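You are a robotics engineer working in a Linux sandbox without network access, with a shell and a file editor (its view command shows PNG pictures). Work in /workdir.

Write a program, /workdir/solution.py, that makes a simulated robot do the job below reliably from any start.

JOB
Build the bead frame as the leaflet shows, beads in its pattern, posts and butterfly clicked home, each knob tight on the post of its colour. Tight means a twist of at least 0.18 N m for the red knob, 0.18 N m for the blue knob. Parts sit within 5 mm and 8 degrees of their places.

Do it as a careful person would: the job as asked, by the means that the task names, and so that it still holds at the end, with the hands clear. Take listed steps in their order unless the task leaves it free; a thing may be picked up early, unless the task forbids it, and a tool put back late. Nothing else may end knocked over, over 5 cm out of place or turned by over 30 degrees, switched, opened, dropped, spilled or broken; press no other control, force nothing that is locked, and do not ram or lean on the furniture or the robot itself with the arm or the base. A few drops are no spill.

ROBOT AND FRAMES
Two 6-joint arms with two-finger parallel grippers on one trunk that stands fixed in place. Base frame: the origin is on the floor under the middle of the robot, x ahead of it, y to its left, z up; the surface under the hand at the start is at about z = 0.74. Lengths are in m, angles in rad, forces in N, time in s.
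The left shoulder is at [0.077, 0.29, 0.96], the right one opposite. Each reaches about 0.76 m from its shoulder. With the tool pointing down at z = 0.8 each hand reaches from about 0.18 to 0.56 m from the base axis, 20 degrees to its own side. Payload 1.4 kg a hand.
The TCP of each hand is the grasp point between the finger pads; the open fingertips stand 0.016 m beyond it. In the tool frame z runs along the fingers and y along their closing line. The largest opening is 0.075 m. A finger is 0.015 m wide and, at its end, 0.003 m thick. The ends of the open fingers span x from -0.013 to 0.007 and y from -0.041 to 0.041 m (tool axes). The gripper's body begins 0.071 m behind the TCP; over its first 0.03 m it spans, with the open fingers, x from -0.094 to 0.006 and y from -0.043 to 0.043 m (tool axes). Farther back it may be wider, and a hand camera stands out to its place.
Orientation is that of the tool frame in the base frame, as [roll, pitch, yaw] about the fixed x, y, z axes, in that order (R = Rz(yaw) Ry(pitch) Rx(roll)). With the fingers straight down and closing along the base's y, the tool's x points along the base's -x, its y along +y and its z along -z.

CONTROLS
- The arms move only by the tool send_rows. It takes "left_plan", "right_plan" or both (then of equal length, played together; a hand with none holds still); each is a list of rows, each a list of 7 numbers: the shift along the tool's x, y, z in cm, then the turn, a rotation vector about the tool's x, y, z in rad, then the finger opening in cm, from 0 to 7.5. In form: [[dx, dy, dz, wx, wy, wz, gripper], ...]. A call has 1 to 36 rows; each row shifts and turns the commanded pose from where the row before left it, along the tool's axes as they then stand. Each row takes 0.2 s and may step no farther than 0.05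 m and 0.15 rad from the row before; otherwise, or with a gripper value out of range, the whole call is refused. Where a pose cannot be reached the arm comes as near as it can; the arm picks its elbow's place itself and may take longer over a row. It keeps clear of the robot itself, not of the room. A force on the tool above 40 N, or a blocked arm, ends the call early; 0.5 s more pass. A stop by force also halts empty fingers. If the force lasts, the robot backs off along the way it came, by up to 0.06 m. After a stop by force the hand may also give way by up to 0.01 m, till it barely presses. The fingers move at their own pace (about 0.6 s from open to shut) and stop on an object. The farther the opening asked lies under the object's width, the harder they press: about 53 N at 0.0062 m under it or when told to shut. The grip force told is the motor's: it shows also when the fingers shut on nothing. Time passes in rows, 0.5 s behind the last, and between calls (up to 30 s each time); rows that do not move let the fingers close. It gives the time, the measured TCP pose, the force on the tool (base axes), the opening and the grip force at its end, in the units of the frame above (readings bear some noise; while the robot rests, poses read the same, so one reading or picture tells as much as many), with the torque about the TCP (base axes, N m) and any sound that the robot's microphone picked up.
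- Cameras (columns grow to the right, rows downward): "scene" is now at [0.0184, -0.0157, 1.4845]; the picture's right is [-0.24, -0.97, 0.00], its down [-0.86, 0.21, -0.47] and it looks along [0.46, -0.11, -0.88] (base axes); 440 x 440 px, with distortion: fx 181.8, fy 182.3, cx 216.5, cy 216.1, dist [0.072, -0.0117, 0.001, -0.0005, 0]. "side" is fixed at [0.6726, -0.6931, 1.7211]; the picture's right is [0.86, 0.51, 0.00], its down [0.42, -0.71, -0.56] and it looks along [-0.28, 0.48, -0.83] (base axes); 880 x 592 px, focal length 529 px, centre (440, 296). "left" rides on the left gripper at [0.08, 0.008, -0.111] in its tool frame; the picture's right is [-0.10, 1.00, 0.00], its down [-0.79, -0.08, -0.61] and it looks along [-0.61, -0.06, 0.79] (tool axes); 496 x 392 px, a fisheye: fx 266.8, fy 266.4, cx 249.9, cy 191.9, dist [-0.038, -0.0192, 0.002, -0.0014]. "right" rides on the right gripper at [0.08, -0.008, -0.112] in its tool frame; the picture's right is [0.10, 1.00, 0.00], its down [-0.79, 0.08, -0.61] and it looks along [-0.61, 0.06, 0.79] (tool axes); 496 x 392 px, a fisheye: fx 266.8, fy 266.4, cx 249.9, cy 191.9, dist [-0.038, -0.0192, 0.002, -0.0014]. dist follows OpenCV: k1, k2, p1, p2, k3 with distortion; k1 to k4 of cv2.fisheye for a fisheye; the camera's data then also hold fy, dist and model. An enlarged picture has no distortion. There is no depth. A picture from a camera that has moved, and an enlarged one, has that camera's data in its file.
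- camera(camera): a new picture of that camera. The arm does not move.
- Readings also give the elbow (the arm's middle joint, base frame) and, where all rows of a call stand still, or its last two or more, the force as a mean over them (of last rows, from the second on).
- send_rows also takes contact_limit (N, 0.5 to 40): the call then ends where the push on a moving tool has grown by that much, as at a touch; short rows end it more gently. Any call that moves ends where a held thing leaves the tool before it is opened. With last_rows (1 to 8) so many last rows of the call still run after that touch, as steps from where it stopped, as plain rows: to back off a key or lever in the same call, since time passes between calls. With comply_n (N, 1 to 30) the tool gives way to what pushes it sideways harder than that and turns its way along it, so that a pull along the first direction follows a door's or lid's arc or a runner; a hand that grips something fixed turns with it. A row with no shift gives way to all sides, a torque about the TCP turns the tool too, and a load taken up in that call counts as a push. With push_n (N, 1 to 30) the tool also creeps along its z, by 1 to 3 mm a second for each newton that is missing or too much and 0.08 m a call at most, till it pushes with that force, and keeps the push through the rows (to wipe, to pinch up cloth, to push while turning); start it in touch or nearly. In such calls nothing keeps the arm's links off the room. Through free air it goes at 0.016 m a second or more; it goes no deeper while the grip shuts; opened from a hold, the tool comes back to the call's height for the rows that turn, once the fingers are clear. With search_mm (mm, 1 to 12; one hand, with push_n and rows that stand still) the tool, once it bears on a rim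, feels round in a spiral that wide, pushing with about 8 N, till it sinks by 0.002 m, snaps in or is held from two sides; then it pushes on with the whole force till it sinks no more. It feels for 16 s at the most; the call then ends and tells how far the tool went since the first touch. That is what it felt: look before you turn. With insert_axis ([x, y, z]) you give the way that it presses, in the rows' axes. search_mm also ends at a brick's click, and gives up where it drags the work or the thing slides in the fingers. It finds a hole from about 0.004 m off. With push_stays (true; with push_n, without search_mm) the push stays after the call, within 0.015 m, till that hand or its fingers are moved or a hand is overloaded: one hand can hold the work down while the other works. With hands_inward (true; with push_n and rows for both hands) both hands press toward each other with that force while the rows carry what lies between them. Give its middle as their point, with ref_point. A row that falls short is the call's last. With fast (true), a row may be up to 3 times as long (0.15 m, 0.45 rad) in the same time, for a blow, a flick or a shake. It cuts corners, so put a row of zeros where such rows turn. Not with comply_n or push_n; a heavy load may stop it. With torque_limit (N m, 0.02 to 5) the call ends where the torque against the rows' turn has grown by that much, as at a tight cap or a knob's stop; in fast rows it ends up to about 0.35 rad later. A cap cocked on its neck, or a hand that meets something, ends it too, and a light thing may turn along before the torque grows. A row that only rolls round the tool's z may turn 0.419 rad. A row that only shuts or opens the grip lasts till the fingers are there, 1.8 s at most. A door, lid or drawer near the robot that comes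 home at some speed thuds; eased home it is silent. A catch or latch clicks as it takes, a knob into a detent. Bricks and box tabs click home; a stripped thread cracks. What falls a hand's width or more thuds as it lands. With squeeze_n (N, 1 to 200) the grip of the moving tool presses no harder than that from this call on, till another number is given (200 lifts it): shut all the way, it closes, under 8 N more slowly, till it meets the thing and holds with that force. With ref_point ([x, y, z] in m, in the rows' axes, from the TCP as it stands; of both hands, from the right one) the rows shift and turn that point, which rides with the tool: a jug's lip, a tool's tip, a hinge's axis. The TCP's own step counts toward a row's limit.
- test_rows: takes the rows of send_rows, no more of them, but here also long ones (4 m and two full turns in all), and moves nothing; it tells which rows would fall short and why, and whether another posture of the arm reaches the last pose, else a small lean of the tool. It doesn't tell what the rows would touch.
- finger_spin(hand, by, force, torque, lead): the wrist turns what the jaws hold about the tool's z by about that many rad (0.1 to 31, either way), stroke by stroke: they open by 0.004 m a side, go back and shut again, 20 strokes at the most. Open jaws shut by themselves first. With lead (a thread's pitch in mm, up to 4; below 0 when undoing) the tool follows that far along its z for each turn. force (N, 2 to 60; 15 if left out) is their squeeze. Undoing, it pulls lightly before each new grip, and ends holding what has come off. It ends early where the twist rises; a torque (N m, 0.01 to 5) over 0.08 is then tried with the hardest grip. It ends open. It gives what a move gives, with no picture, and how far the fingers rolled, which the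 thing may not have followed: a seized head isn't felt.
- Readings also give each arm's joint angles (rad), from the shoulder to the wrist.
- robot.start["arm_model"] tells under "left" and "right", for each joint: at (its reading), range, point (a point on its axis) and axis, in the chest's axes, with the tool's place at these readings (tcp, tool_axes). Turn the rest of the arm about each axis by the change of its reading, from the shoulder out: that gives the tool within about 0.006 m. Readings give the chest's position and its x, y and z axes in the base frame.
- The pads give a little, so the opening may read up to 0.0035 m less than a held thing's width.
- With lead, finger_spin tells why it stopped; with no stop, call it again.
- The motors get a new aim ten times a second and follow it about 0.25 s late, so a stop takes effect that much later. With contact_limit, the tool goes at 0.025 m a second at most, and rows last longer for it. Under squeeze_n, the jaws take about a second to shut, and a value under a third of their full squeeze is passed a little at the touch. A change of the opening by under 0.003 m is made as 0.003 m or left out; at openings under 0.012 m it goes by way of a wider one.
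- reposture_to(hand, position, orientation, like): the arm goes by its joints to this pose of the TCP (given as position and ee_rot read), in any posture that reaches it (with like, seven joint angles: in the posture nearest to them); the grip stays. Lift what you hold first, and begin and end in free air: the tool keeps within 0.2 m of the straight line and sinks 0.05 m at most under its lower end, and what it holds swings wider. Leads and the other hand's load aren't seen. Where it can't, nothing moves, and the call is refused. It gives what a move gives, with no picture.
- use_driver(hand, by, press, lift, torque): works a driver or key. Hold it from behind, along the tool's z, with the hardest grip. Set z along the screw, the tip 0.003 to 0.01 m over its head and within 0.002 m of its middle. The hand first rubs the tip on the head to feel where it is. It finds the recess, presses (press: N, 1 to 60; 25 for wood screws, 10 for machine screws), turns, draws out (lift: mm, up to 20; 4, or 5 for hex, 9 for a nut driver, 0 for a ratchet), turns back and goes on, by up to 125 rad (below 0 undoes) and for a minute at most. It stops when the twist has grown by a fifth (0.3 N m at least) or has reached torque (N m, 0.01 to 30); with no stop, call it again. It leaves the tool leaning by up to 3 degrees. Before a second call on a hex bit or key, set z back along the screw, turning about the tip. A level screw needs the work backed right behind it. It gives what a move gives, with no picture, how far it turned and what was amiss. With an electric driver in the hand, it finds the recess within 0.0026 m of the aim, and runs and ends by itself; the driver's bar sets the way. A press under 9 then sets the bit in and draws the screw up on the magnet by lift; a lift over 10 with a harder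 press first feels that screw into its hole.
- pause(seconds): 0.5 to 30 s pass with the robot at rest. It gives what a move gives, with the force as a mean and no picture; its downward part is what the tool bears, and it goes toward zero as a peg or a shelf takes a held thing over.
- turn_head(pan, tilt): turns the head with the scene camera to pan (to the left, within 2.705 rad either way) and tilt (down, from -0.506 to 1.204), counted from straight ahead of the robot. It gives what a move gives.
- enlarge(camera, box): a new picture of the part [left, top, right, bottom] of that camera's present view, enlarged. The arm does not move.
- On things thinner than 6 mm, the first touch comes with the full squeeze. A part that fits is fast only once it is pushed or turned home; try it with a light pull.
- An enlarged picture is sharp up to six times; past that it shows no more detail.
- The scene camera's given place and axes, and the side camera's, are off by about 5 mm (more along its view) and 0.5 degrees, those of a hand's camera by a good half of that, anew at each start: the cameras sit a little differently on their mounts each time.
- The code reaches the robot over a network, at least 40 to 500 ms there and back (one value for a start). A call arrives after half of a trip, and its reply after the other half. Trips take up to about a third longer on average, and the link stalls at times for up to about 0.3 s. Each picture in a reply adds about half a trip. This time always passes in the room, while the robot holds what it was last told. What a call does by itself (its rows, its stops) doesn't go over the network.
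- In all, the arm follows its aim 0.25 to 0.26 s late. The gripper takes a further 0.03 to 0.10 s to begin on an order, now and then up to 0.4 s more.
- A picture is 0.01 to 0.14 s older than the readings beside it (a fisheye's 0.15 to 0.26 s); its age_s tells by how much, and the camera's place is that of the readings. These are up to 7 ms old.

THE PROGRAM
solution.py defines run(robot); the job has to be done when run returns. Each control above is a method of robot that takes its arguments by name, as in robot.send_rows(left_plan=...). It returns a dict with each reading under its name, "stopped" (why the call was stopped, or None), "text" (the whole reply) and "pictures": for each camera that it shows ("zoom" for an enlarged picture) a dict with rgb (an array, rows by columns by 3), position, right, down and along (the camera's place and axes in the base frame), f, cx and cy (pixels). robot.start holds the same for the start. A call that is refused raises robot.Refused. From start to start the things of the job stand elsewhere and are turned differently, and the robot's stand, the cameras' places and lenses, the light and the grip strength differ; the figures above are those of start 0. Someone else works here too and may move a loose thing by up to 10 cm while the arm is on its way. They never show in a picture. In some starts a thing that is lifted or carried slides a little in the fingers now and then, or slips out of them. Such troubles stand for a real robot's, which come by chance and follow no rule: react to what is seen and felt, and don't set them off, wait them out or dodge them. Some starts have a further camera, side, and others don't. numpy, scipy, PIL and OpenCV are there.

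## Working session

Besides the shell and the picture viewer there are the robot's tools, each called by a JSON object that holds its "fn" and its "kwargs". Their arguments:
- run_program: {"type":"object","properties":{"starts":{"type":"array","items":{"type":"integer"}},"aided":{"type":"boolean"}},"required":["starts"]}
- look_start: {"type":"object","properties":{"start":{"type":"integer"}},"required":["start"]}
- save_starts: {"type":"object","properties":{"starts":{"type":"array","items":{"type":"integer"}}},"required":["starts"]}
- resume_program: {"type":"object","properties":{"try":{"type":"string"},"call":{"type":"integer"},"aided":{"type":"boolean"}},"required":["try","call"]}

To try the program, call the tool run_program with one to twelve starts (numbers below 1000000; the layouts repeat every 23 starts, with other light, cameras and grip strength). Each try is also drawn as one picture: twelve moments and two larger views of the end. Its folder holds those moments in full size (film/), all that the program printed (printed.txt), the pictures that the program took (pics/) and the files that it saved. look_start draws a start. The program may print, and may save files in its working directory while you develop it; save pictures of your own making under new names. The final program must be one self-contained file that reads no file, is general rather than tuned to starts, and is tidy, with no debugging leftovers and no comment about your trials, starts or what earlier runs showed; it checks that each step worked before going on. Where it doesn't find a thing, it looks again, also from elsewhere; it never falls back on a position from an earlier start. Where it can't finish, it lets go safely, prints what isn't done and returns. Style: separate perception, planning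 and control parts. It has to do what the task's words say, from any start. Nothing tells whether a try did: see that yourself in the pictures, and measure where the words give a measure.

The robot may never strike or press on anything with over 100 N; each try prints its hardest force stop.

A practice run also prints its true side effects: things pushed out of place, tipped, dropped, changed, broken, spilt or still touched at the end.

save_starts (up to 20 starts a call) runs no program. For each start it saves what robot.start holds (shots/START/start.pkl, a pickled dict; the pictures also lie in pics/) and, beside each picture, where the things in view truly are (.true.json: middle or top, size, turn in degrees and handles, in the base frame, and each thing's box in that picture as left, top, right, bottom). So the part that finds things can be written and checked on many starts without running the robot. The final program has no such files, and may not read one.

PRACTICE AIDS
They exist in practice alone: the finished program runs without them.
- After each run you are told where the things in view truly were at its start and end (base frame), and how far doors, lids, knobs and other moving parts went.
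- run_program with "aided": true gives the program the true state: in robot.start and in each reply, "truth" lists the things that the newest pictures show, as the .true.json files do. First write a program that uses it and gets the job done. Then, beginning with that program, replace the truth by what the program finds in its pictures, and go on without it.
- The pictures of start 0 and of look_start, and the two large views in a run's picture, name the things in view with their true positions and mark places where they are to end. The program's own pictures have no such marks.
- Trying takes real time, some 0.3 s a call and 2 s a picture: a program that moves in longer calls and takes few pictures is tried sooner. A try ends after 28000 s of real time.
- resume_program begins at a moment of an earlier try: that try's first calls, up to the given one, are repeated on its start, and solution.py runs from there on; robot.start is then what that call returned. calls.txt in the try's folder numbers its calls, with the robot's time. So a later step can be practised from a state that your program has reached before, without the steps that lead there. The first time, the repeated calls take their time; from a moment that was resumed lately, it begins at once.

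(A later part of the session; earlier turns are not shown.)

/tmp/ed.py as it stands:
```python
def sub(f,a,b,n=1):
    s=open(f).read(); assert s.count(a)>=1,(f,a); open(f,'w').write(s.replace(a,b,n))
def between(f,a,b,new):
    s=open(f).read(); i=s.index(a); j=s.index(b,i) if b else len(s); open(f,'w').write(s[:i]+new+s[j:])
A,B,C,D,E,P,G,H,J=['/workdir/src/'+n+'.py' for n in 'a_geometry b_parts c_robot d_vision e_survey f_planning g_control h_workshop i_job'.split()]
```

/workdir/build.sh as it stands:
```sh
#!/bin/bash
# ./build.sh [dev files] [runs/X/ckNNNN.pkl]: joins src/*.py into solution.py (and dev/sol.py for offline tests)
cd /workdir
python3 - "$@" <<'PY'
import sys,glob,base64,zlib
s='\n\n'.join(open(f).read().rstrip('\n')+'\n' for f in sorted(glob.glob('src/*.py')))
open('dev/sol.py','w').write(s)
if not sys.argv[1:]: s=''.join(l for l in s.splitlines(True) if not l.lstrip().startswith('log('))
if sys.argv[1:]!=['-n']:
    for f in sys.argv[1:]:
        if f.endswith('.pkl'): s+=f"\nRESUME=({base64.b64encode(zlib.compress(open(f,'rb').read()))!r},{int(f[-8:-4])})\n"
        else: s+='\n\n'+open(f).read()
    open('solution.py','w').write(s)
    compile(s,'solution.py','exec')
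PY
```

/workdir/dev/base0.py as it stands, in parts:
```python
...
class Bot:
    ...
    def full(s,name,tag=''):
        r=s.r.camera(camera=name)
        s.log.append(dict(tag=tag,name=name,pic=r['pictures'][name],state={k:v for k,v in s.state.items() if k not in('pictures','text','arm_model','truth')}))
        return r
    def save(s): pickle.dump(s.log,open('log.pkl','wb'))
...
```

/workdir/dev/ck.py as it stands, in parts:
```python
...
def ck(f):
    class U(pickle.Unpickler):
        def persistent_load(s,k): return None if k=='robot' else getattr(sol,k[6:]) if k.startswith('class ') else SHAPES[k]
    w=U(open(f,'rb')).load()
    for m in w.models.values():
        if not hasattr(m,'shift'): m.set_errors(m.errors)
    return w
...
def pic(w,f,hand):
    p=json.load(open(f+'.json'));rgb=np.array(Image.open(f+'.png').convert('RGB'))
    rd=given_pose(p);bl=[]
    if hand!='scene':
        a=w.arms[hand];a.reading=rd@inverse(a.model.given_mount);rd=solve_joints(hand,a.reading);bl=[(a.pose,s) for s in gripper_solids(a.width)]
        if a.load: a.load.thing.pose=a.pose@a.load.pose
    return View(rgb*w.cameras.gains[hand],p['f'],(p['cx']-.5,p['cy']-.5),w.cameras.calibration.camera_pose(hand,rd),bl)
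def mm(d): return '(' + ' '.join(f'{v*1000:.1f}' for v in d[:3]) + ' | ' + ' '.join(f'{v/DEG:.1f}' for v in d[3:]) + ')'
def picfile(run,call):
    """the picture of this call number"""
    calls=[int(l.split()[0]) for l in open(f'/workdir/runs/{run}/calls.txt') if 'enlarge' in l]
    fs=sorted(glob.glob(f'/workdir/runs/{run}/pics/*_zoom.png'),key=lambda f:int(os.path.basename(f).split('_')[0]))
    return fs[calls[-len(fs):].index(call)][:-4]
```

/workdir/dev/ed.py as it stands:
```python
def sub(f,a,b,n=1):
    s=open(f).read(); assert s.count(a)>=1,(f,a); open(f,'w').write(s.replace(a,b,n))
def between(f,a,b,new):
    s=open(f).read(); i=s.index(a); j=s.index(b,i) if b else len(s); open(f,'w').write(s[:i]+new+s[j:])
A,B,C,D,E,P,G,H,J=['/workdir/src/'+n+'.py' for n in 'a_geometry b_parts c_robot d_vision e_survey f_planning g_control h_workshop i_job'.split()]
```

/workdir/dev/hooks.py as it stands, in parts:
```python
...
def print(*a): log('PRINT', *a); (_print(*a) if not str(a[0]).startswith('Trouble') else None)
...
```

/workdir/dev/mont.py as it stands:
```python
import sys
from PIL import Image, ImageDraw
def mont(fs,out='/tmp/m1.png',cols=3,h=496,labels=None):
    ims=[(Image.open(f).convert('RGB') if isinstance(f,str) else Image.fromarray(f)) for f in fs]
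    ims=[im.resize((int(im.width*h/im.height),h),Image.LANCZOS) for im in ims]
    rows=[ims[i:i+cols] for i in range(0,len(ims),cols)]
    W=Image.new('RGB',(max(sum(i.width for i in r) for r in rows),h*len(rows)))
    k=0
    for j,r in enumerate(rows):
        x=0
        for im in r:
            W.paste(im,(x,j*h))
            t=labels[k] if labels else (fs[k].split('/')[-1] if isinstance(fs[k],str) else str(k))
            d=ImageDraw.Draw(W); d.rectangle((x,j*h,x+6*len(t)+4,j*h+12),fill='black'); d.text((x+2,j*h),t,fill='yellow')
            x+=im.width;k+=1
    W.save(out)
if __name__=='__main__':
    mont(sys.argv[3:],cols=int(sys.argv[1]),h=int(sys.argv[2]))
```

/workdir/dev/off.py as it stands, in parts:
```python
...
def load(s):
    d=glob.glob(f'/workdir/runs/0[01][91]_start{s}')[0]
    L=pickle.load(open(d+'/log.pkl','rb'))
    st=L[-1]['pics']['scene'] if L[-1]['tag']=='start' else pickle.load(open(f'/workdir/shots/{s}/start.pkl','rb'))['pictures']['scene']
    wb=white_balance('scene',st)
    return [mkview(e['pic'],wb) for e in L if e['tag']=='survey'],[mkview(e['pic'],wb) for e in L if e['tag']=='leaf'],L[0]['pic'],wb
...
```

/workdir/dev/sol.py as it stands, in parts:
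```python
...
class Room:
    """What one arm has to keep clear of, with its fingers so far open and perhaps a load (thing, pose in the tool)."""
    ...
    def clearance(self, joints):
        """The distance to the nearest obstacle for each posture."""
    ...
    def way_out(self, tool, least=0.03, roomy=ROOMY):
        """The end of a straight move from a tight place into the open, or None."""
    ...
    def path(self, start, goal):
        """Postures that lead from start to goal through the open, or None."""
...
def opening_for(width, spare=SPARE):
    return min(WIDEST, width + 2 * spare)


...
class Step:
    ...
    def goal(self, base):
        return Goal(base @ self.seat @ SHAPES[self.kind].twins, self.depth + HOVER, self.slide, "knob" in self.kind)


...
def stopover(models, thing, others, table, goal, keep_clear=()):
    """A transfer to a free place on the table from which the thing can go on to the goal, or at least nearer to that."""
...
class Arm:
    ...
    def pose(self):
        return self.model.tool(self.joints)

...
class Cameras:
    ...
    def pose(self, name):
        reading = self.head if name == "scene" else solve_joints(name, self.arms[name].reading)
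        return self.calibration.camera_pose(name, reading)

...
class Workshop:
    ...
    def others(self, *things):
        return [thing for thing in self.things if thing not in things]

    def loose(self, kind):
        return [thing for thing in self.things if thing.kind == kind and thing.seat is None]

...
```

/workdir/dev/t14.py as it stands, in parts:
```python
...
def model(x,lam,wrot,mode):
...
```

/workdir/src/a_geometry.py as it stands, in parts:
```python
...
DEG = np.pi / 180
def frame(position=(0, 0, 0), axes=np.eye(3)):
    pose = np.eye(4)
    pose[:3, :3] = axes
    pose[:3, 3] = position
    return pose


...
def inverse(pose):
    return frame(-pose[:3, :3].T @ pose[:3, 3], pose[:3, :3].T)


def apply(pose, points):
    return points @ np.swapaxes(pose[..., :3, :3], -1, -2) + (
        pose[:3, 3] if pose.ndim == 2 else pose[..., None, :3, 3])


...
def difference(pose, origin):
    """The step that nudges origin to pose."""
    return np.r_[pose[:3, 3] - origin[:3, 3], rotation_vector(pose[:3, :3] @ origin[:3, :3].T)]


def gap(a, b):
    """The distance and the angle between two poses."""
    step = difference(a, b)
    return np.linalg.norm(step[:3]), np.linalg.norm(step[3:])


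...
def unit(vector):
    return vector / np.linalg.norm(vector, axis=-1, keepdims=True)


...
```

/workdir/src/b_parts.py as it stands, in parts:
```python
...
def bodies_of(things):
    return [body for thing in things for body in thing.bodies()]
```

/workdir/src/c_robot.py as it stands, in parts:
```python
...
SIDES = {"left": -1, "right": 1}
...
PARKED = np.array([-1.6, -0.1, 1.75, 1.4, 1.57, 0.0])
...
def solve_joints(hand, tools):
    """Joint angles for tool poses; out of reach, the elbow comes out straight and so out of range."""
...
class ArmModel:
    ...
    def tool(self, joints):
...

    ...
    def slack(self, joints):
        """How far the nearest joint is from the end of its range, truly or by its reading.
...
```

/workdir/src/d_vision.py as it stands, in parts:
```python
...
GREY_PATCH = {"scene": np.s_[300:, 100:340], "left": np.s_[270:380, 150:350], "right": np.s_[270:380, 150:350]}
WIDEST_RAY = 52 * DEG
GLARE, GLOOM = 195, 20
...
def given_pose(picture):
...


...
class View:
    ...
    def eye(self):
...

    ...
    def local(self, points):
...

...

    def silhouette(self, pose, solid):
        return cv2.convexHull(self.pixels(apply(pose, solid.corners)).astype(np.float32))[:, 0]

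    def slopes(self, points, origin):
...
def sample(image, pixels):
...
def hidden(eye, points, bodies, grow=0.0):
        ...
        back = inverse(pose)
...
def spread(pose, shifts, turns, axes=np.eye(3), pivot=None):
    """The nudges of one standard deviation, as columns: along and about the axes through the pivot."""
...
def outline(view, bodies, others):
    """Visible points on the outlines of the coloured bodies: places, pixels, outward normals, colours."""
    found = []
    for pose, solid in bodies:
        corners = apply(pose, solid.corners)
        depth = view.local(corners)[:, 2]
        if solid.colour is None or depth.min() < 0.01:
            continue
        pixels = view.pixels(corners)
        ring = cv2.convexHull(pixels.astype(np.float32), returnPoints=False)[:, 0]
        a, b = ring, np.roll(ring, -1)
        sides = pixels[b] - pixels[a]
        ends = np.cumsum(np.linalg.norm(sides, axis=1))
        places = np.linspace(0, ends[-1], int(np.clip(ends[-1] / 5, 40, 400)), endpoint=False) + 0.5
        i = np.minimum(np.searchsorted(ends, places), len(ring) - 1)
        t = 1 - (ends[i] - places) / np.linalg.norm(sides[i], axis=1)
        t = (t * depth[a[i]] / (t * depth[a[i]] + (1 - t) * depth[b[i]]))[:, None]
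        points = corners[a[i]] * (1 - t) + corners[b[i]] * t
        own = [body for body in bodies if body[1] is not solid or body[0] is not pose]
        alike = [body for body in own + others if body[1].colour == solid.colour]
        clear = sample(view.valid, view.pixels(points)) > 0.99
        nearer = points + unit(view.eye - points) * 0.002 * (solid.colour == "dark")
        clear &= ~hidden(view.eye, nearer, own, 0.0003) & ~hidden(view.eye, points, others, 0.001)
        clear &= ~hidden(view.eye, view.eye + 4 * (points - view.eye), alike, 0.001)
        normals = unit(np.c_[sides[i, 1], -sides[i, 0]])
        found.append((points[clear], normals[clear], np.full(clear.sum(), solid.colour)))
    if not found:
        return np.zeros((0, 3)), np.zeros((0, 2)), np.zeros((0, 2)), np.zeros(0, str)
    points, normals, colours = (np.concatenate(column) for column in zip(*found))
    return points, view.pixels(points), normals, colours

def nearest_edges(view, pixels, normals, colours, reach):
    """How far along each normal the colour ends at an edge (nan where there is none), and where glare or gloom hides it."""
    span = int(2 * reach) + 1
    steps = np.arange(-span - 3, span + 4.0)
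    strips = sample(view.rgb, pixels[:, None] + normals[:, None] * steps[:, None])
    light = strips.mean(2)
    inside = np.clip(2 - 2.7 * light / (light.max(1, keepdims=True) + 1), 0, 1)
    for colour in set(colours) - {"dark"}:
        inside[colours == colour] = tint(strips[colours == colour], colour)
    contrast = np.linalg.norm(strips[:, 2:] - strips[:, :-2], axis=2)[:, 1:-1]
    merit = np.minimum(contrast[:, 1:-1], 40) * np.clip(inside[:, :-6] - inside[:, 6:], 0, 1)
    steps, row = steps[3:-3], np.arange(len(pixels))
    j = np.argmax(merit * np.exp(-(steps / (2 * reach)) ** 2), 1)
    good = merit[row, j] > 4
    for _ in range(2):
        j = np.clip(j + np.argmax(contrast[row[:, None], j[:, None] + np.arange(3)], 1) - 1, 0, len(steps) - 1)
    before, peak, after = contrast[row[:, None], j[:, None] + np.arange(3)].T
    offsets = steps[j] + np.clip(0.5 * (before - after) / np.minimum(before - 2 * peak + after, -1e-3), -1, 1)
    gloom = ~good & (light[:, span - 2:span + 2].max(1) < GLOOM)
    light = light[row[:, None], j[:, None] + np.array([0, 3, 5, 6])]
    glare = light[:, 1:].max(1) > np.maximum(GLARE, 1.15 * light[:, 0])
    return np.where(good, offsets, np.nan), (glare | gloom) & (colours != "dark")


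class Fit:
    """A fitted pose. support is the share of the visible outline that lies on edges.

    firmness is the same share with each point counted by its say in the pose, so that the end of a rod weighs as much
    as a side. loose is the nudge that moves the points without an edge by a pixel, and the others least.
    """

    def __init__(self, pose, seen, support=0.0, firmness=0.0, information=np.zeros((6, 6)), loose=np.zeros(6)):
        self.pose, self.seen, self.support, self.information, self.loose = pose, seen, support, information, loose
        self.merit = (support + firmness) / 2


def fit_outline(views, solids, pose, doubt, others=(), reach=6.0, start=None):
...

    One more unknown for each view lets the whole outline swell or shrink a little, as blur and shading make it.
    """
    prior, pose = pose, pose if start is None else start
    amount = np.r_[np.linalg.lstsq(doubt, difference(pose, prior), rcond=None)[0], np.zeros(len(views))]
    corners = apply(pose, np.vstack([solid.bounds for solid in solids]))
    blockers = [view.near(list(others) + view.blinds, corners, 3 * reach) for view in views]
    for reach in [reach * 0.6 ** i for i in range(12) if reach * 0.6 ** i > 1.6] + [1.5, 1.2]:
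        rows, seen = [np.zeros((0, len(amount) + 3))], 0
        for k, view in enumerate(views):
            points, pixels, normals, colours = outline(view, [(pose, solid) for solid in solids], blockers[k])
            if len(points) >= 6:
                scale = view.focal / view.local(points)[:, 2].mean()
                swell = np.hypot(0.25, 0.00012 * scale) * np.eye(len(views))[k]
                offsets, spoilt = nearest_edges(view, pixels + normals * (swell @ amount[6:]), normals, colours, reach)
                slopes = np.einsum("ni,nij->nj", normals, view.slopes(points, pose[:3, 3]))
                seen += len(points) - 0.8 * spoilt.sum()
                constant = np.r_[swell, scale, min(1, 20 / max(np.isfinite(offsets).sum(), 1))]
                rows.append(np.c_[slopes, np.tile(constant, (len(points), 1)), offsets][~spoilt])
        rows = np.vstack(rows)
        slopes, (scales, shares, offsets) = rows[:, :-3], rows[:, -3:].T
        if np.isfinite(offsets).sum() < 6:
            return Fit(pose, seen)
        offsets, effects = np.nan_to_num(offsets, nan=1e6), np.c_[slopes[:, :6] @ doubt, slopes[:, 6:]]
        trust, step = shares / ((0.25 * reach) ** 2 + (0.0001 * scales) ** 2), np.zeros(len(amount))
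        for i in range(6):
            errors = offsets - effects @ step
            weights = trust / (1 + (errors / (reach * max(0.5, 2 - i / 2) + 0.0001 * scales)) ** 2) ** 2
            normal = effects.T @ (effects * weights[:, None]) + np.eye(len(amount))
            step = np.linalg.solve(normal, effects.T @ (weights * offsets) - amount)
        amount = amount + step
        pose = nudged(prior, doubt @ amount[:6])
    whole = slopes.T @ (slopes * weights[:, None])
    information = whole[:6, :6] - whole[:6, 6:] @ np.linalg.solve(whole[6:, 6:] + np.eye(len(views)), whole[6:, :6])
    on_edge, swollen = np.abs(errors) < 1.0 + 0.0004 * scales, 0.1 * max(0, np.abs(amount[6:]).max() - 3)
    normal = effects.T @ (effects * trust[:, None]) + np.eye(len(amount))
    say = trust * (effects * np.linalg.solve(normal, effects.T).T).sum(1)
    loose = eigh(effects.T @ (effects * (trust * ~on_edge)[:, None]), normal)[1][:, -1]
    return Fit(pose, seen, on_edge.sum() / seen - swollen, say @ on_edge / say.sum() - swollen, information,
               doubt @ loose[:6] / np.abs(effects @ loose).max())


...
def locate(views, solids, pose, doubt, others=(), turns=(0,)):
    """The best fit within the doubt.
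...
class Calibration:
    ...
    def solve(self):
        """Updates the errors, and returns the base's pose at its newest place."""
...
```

View /tmp/m1.png

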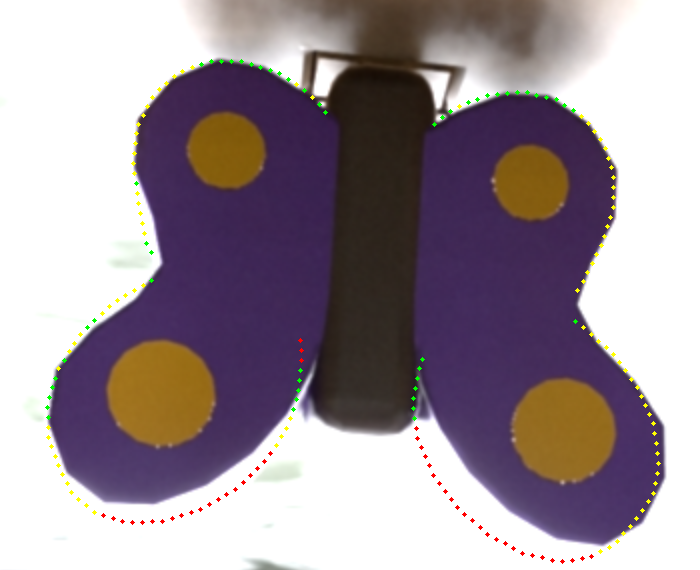

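```bash
cd /workdir && cat > /tmp/e.py <<'E'
from ed import *
sub(D,'''    def silhouette(self, pose, solid):
        return cv2.convexHull(self.pixels(apply(pose, solid.corners)).astype(np.float32))[:, 0]
''','''    def corners(self, pose, solid):
        """The corners of as much of the solid as lies before the camera."""
        corners = apply(pose, solid.corners)
        depth = self.local(corners)[:, 2] - 0.02
        front, back = np.flatnonzero(depth > 0)[:, None], np.flatnonzero(depth <= 0)
        cut = corners[front] + (corners[back] - corners[front]) * (depth[front] / (depth[front] - depth[back]))[..., None]
        return np.vstack([corners[depth > 0], cut.reshape(-1, 3)])

    def silhouette(self, pose, solid):
        pixels = self.pixels(self.corners(pose, solid)).astype(np.float32)
        return cv2.convexHull(pixels)[:, 0] if len(pixels) else np.full((3, 2), -9.0)
''')
between(D,'''        corners = apply(pose, solid.corners)
        depth = view.local(corners)[:, 2]
''','''        ring = cv2''','''        corners = view.corners(pose, solid)
        if solid.colour is None or len(corners) < 3:
            continue
        depth, pixels = view.local(corners)[:, 2], view.pixels(corners)
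''')
sub(D,"int(np.clip(ends[-1] / 5, 40, 400))","int(np.clip(ends[-1] / 5, 40, 4000))")
sub(D,'''        own = [body for body in bodies if''','''        shown = np.flatnonzero(sample(view.valid, view.pixels(points)) > 0.99)
        i, points = (column[shown[::len(shown) // 200 + 1]] for column in (i, points))
        own = [body for body in bodies if''')
sub(D,'''        clear = sample(view.valid, view.pixels(points)) > 0.99
        nearer''','''        nearer''')
sub(D,"        clear &= ~hidden(view.eye, nearer, own, 0.0003)","        clear = ~hidden(view.eye, nearer, own, 0.0003)")
sub(D,'''(nan where there is none), and where glare or gloom hides it."""''','''(nan where there is none), and what each finding is worth.

    It is worth little where glare or gloom may hide the true edge.
    """''')
between(D,"    gloom = ~good &","\n\nclass Fit",'''    within = light[:, span - 2:span + 2]
    blank = (within.max(1) < GLOOM) | (within.min(1) > GLARE)
    light = light[row[:, None], j[:, None] + np.array([0, 3, 5, 6])]
    glare = light[:, 1:].max(1) > np.maximum(GLARE, 1.15 * light[:, 0])
    return np.where(good, offsets, np.nan), np.where(np.where(good, glare, blank) & (colours != "dark"), 0.2, 1.0)
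''')
between(D,"        rows, seen = [np.zeros","        for i in range(6):",'''        rows = [np.zeros((0, len(amount) + 4))]
        for k, view in enumerate(views):
            points, pixels, normals, colours = outline(view, [(pose, solid) for solid in solids], blockers[k])
            if len(points) >= 6:
                scale = view.focal / view.local(points)[:, 2].mean()
                swell = np.hypot(0.25, 0.00012 * scale) * np.eye(len(views))[k]
                offsets, worth = nearest_edges(view, pixels + normals * (swell @ amount[6:]), normals, colours, reach)
                slopes = np.einsum("ni,nij->nj", normals, view.slopes(points, pose[:3, 3]))
                constant = np.r_[swell, scale, min(1, 20 / max(worth @ np.isfinite(offsets), 1))]
                rows.append(np.c_[slopes, np.tile(constant, (len(points), 1)), worth, offsets])
        rows = np.vstack(rows)
        slopes, (scales, shares, worth, offsets) = rows[:, :-4], rows[:, -4:].T
        if np.isfinite(offsets).sum() < 6:
            return Fit(pose, worth.sum())
        offsets, effects = np.nan_to_num(offsets, nan=1e6), np.c_[slopes[:, :6] @ doubt, slopes[:, 6:]]
        trust, step = shares * worth ** 2 / ((0.25 * reach) ** 2 + (0.0001 * scales) ** 2), np.zeros(len(amount))
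''')
sub(D,"    return Fit(pose, seen, on_edge.sum() / seen - swollen,","    return Fit(pose, worth.sum(), worth @ on_edge / worth.sum() - swollen,")
E
PYTHONPATH=dev:$PYTHONPATH python3 /tmp/e.py && ./build.sh -n && cd dev && cat > /tmp/b.py <<'E'
from ck import *
w=ck('../runs/035_start48/ck1324.pkl');t=w.loose('butterfly')[0]
w.arms['right'].width=0.033
for c in (1329,1343,1399):
    v=pic(w,picfile('035_start48',c),'right')
    f=locate([v],t.shape.details,t.pose,spread(t.pose,(0.003,0.003,0.002),(0.006,0.006,0.06),pivot=t.centre),bodies_of(w.others(t)))
    print(mm(difference(f.pose,t.pose)),f.support,f.merit,f.seen)
w=ck('../runs/035_start49/ck0243.pkl');t=w.base;w.arms['left'].width=.009
for c in (213,263,272,290):
    v=pic(w,picfile('035_start49',c),'left');t0=time.time()
    f=locate([v],t.shape.details,t.pose,spread(t.pose,(0.004,0.004,0.002),(0.006,0.006,0.015)),bodies_of(w.others(t)))
    print(mm(difference(f.pose,t.pose)),f.support,f.merit,f.seen,time.time()-t0)
E
PYTHONPATH=.:$PYTHONPATH python3 /tmp/b.py; cp /tmp/scene*.pkl /workdir/dev/ ; (python3 t4.py 1 2 3 4 5 6 7 8 9 10 11 12 > /tmp/t4a.txt; true) & python3 t4.py 23 36 37 38 39 40 41 42 43 44 45 > /tmp/t4b.txt; wait; grep -h "bcd" /tmp/t4a.txt /tmp/t4b.txt | cut -d']' -f3- | cut -c22-
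```

```text
(-2.4 -2.4 -0.6 | 0.1 0.0 -0.8) 0.769417475728155 0.789873425669205 82.40000000000002
(-2.5 -2.6 -0.6 | 0.1 0.0 -1.0) 0.7282051282051278 0.7425921682458104 78.00000000000001
(-2.5 -2.6 -0.6 | 0.1 -0.0 -0.8) 0.7403189066059224 0.7417005296622683 87.80000000000003
(6.7 -0.0 0.5 | 0.0 0.0 -0.2) 0.42424242424242425 0.3549297873981697 66.0 0.15399956703186035
(1.3 -1.4 0.1 | 0.0 0.2 0.3) 0.9473684210526315 0.8987899574097985 38.0 0.08014202117919922
(1.2 -3.2 -1.3 | 0.1 -0.0 0.1) 1.0 1.0 15.0 0.07926177978515625
(1.4 -2.6 -1.1 | 0.1 0.0 0.3) 1.0 0.9999999999999999 34.0 0.07848095893859863
 base:98 rail:96 stand:87,90 red p:103 blue :104 butte:81 rod:102,99,87 cube:105,102,98 drum:102,98,95 ball:105,105,105 red k:98 blue :94 7
base:93 rail:101 stand:86,69 red p:98 blue :103 butte:71 rod:98,90,86 cube:105,105,102 drum:98,92,80 ball:105,102,100 red k:78 blue :98 6
 base:96 rail:103 stand:87,85 red p:105 blue :97 butte:82 rod:105,100,91 cube:100,92,82 drum:98,95,92 ball:105,105,105 red k:90 blue :93 7
 base:89 rail:101 stand:73,63 red p:103 blue :100 butte:79 rod:99,86,81 cube:102,98,95 drum:102,98,95 ball:105,102,102 red k:92 blue :92 7
ase:97 rail:100 stand:84,86 red p:105 blue :93 butte:86 rod:103,103,91 cube:105,105,102 drum:98,95,88 ball:105,105,102 red k:90 blue :98 7
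ase:97 rail:75 stand:85,72 red p:99 blue :98 butte:51 rod:100,98,86 cube:105,105,100 drum:98,90,85 ball:105,105,105 red k:93 blue :74 9
 base:93 rail:101 stand:88,83 red p:103 blue :96 butte:73 rod:100,85,85 cube:105,100,95 drum:98,92,90 ball:105,105,91 red k:92 blue :93 9
 base:99 rail:102 stand:96,75 red p:103 blue :105 butte:69 rod:100,92,89 cube:105,102,98 drum:100,100,90 ball:105,105,105 red k:86 blue :92 9
base:88 rail:103 stand:92,76 red p:105 blue :101 butte:70 rod:105,102,91 cube:105,105,100 drum:90,90,88 ball:105,105,105 red k:93 blue :93 9
 base:87 rail:105 stand:83,73 red p:100 blue :102 butte:74 rod:102,94,74 cube:105,105,52 drum:100,98,95 ball:105,105,103 red k:84 blue :98 10
 base:90 rail:104 stand:78,77 red p:98 blue :95 butte:73 rod:105,102,90 cube:95,95,88 drum:92,90,72 ball:105,105,105 red k:88 blue :98 10Traceback (most recent call last):
  File "/workdir/dev/t4.py", line 4, in <module>
    sv,lv,full,wb=load(s);t0=time.time()
                  ~~~~^^^
  File "/workdir/dev/off.py", line 9, in load
    L=pickle.load(open(d+'/log.pkl','rb'))
                  ~~~~^^^^^^^^^^^^^^^^^^^
FileNotFoundError: [Errno 2] No such file or directory: '/workdir/runs/019_start2/log.pkl'
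```

```bash
cd /workdir/dev && sed -i "s#d=glob.glob(f'/workdir/runs/0\[01\]\[91\]_start{s}')\[0\]#d=(glob.glob(f'/workdir/runs/009_start{s}')+glob.glob(f'/workdir/runs/011_start{s}'))[0]#" off.py && cat > /tmp/b.py <<'E'
from ck import *
w=ck('../runs/035_start49/ck0243.pkl');t=w.base;w.arms['left'].width=.009
v=pic(w,picfile('035_start49',272),'left');others=bodies_of(w.others(t))
f=locate([v],t.shape.details,t.pose,spread(t.pose,(0.004,0.004,0.002),(0.006,0.006,0.015)),others)
P,px,n,c=outline(v,[(f.pose,s) for s in t.shape.details],v.blinds)
P2,px2,n2,c2=outline(v,[(f.pose,s) for s in t.shape.details],others+v.blinds)
off,sp=nearest_edges(v,px2,n2,c2,1.2);print(len(P),len(P2),v.focal,v.middle)
k=1.5;im=cv2.resize(np.clip(v.rgb*(.5+.7*v.valid[...,None]),0,255).astype(np.uint8),None,fx=k,fy=k)
for p in px: cv2.circle(im,tuple(int(x*k) for x in p),2,(0,0,255),-1)
for p,o,s in zip(px2,off,sp): cv2.circle(im,tuple(int(x*k) for x in p),2,(255,255,0) if s<1 else (0,255,0) if np.isfinite(o) else (255,0,0),-1)
Image.fromarray(im[:400]).save('/tmp/m1.png')
E
PYTHONPATH=.:$PYTHONPATH python3 /tmp/b.py
```

```text
15 15 115.7 [247.3 247.3]
```

View /tmp/m1.png

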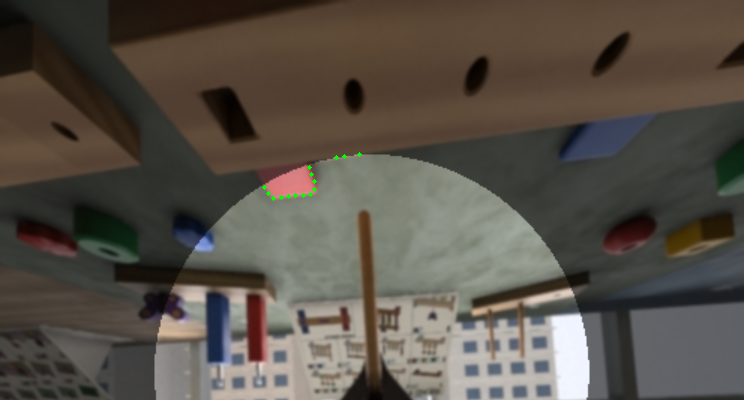

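```bash
cd /workdir/dev && cat > /tmp/b.py <<'E'
from ck import *
import re
for run,hands in (('035_start49',None),('035_start59',None),('035_start48',None)):
    f0=sorted(glob.glob(f'../runs/{run}/ck*.pkl'))[0];w=ck(f0);t=w.base;c0=int(f0[-8:-4])
    rows=[]
    for c in list(range(c0-20,c0+1))+([263,272,290] if run[-2:]=='49' else []):
        try: pf=picfile(run,c)
        except ValueError: continue
        p=json.load(open(pf+'.json'))
        if p['position'][2]>1.35 or p['f']>260: continue
        hand=min(SIDES,key=lambda h:np.linalg.norm(w.arms[h].model.slack(solve_joints(h,given_pose(p)@inverse(w.arms[h].model.given_mount)))<-.05)+abs(np.array(p['position'])[1]+0.3*SIDES[h]))
        for h in SIDES:
            sol.WIDEST_RAY=66*DEG;w.arms[h].width=.075 if c<=c0 else .009
            v=pic(w,pf,h);others=bodies_of(w.others(t))
            f=locate([v],t.shape.details,t.pose,spread(t.pose,(0.002,0.002,0.002),(0.006,0.006,0.015)),others)
            if f.support>.7 and gap(f.pose,t.pose)[0]<.004:
                P,px,n,col=outline(v,[(f.pose,s) for s in t.shape.details],others+v.blinds)
                off,sp=nearest_edges(v,px,n,col,2.5);ang=np.degrees(np.arccos(unit(v.local(P))[:,2]))
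                print(run[-2:],c,h,round(p['f']),mm(difference(f.pose,t.pose)),round(f.support,2),[(int(m.sum()),round(float(np.nanmedian(off[m])),2),round(float(np.nanstd(off[m])),2)) for a in (0,40,52,58) if (m:=(ang>a)&(ang<={0:40,40:52,52:58,58:66}[a])).sum()>3]);break
E
PYTHONPATH=.:$PYTHONPATH python3 /tmp/b.py 2>&1 | grep -v Warn
```

```text
49 227 left 209 (-1.0 -0.1 0.2 | -0.0 -0.0 0.0) 0.93 [(153, -0.02, 0.89), (51, -0.0, 0.37)]
49 228 left 209 (-1.2 -0.1 0.2 | -0.0 0.0 0.0) 0.94 [(153, -0.03, 0.91), (51, -0.02, 0.38)]
49 230 left 156 (0.1 -0.8 0.4 | -0.1 0.0 -0.2) 0.85 [(96, 0.11, 1.2), (50, 0.02, 1.43)]
49 231 left 156 (0.2 -0.8 0.4 | -0.1 0.0 -0.1) 0.85 [(96, 0.12, 1.25), (50, 0.02, 1.47)]
49 233 left 116 (1.0 0.9 0.8 | 0.0 0.1 0.3) 0.75 [(89, -0.04, 1.27), (47, -0.57, 1.89), (15, -0.07, 0.99)]
49 236 right 231 (-0.9 -0.4 0.1 | 0.1 0.1 -0.2) 0.91 [(156, 0.09, 1.33), (73, 0.06, 0.13)]
49 237 right 231 (-0.9 -0.4 0.2 | 0.1 0.0 -0.2) 0.91 [(156, 0.09, 1.52), (73, 0.06, 0.13)]
49 239 right 234 (0.2 0.5 -0.0 | 0.1 0.1 0.1) 0.92 [(133, 0.16, 1.18), (113, 0.12, 0.44)]
49 240 right 234 (0.3 0.5 -0.1 | 0.1 0.1 0.1) 0.92 [(133, 0.18, 1.08), (113, 0.16, 0.33)]
49 242 right 116 (0.9 0.2 0.1 | -0.0 0.0 -0.3) 0.84 [(93, 0.02, 1.1), (42, -0.05, 1.1), (6, 0.04, 1.23)]
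49 243 right 116 (0.9 0.1 0.1 | 0.0 0.1 -0.2) 0.84 [(93, 0.05, 1.19), (42, -0.09, 1.07), (6, 0.15, 1.34)]
49 263 left 116 (-0.4 0.8 1.7 | 0.0 0.2 0.2) 0.99 [(40, 0.32, 0.48), (19, 0.21, 0.13), (76, 0.19, 0.53)]
49 272 left 116 (-1.0 -0.6 1.1 | 0.0 0.2 -0.0) 0.96 [(26, -0.05, 0.62), (32, 0.06, 0.07), (53, 0.03, 0.41)]
49 290 left 116 (-1.3 1.3 2.0 | 0.0 0.1 0.1) 0.98 [(36, 0.15, 0.68), (19, 0.09, 0.06), (55, 0.06, 0.61)]
59 190 left 116 (0.8 0.5 0.3 | 0.1 0.1 0.1) 0.99 [(85, 0.09, 0.29), (59, 0.04, 0.2), (14, 0.04, 0.19)]
59 192 left 116 (0.8 -1.0 0.2 | -0.1 -0.1 -0.1) 0.8 [(72, 0.1, 1.25), (37, 0.02, 1.37)]
59 193 left 116 (0.7 -1.1 0.2 | -0.1 -0.1 -0.0) 0.81 [(72, 0.08, 1.22), (37, 0.01, 1.32)]
59 195 left 156 (0.0 -0.2 0.5 | 0.1 -0.0 -0.1) 0.85 [(99, 0.11, 1.13), (14, 0.02, 1.08)]
59 198 right 162 (-0.9 -0.4 -1.0 | -0.0 0.1 -0.0) 0.96 [(97, -0.17, 0.61), (53, -0.07, 0.21)]
59 199 right 162 (-1.0 -0.4 -1.3 | -0.1 0.1 -0.0) 0.97 [(99, -0.12, 0.8), (51, -0.03, 0.22)]
59 204 right 116 (-0.2 0.3 -1.0 | 0.1 -0.1 0.0) 0.71 [(96, 0.1, 1.67), (18, -0.19, 1.47)]
48 99 left 253 (0.1 1.0 -0.1 | 0.0 -0.1 0.1) 0.9 [(150, 0.11, 0.97), (61, 0.06, 0.48)]
48 100 left 253 (0.2 1.0 -0.1 | 0.0 -0.0 0.1) 0.9 [(150, 0.11, 1.03), (61, 0.06, 0.48)]
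48 102 left 116 (-0.3 -0.5 -0.7 | -0.1 -0.0 -0.3) 0.87 [(91, 0.1, 1.36), (8, -2.23, 1.54)]
48 103 left 116 (-0.3 -0.5 -0.7 | -0.1 -0.0 -0.3) 0.86 [(91, 0.08, 1.4), (8, -2.2, 1.55)]
48 109 right 116 (0.3 0.3 0.1 | -0.2 -0.1 0.1) 0.93 [(96, 0.12, 0.54), (23, -0.08, 0.91)]
48 110 right 116 (0.3 0.2 0.1 | -0.2 -0.1 0.1) 0.93 [(96, 0.11, 0.44), (23, -0.08, 0.93)]
48 112 right 185 (-0.0 -0.7 0.1 | -0.1 0.0 -0.1) 0.94 [(120, 0.26, 0.84), (59, 0.26, 0.5), (32, 0.12, 1.33)]
48 113 right 185 (-0.0 -0.8 -0.0 | -0.1 0.0 -0.1) 0.95 [(119, 0.27, 0.86), (60, 0.29, 0.5), (32, 0.12, 1.24)]
48 115 right 116 (-0.8 0.3 0.2 | 0.2 0.1 0.1) 0.99 [(74, 0.05, 0.49), (52, -0.04, 0.52), (26, -0.04, 0.13), (30, 0.01, 0.25)]
48 116 right 116 (-0.4 -0.1 -0.0 | 0.2 -0.1 -0.0) 0.99 [(76, 0.06, 0.62), (51, -0.03, 0.12), (25, -0.01, 0.09), (30, 0.04, 0.27)]
```

```bash
cd /workdir/dev && cat > /tmp/b.py <<'E'
from ck import *
L=[]
for f in glob.glob('../runs/035_start66/pics/*_zoom.json'):
    p=json.load(open(f))
    if p['position'][2]<1.35: L.append((max(abs(p['cx']),abs(496-p['cx']))/p['f'],max(abs(p['cy']),abs(496-p['cy']))/p['f'],round(p['f']),round(p['cx']),round(p['cy']),f))
print(np.percentile([l[0] for l in L],[50,90,100]),np.percentile([l[1] for l in L],[50,90,100]))
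S=[max(L,key=lambda l:l[0]-l[1]),max(L,key=lambda l:l[1]-l[0]),max(L,key=lambda l:l[1]+l[0]+l[2]/1000)]
print([s[:5] for s in S]);mont([np.array(Image.open(s[5][:-4]+'png').convert('RGB')) for s in S],cols=3,h=400)
E
PYTHONPATH=.:$PYTHONPATH python3 /tmp/b.py
```

```text
[0.4626 1.2749 2.1463] [0.9329 1.304  2.1452]
[(1.4487350199733686, 0.6575676875277408, 451, 653, 296), (0.28470824949698187, 0.930784708249497, 994, 213, 925), (2.1448220064724923, 2.1432038834951457, 247, -34, 530)]
```

View /tmp/m1.png

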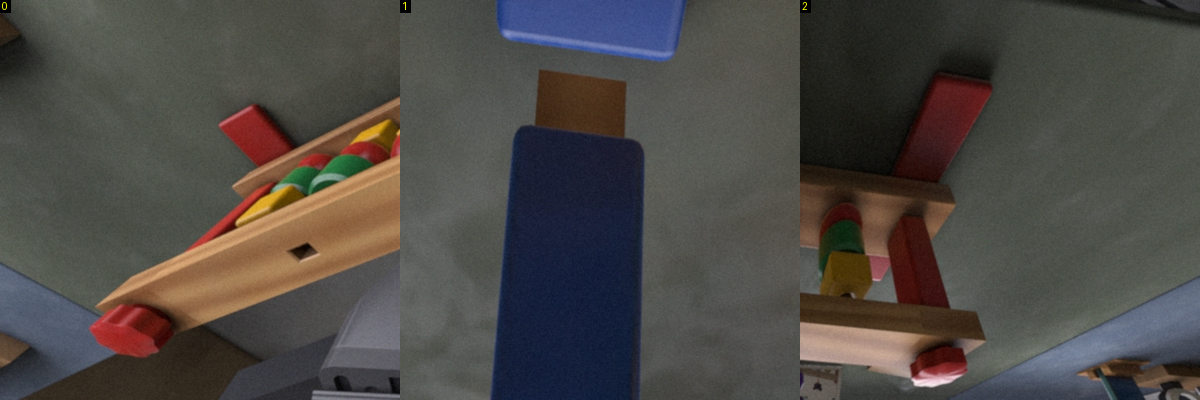

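```bash
cd /workdir && sed -i 's/^WIDEST_RAY = 52 \* DEG/WIDEST_RAY = 64 * DEG/' src/d_vision.py && ./build.sh -n && cd dev && cat > /tmp/b.py <<'E'
from ck import *
w=ck('../runs/035_start59/ck0884.pkl');t=w.loose('red knob')[0]
p=stopover(w.models,t,w.others(t),w.table,w.steps[15].goal(w.base.pose));a=w.arms[p.hand]
room=Room(a.model,w.things,opening_for(p.width),None,0.02);tool=t.pose@p.grasp
stop=room.way_out(tool,0.065);q=a.model.solve(stop);print(p.hand,q,stop[:3,3],tool[:3,2],room.clearance(q[None]),a.joints)
for way in (Z,-stop[:3,2],X,unit(Z-stop[:3,2]),unit(Z+X)):
    T=np.array([frame(way*d)@stop for d in np.arange(0,.3,.03)]);J=a.model.solve(T);print(way,(room.clearance(J)*1000).round(),a.model.slack(J).round(2))
t0=time.time();print(room.path(PARKED,q),time.time()-t0)
E
PYTHONPATH=.:$PYTHONPATH python3 /tmp/b.py
```

```text
left [ 1.2203  0.851   1.4576  0.0407  1.5357 -0.0233] [ 0.2556 -0.2452  0.8094] [ 0.2152 -0.6736 -0.7071] [0.032] [-1.5904 -0.0831  1.7465  1.3928  1.5627 -0.0007]
[0. 0. 1.] [32. 32. 32. 32. 32. 32. 32. 32. 32. 32.] [ 0.48  0.48  0.48  0.48  0.48  0.48  0.45  0.2  -0.77 -0.17]
[-0.2152  0.6736  0.7071] [32. 31. 25. 23. 25. 32. 32. 32. 32. 32.] [0.48 0.48 0.48 0.49 0.49 0.49 0.5  0.5  0.51 0.51]
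[1. 0. 0.] [32. 11. -1. -9. -7.  6. 10. -0. -1. -2.] [ 0.48  0.54  0.59  0.64  0.47  0.2  -0.74 -0.17 -0.17 -0.17]
[-0.1165  0.3645  0.9239] [32. 32. 31. 32. 32. 32. 32. 32. 32. 32.] [0.48 0.48 0.48 0.48 0.49 0.49 0.49 0.49 0.49 0.5 ]
[0.7071 0.     0.7071] [ 32.  27.  27.   3.  -8. -12.  -1.  19.  32.  32.] [ 0.48  0.52  0.56  0.6   0.48  0.22 -0.82 -0.17 -0.17 -0.17]
None 3.7356200218200684
```

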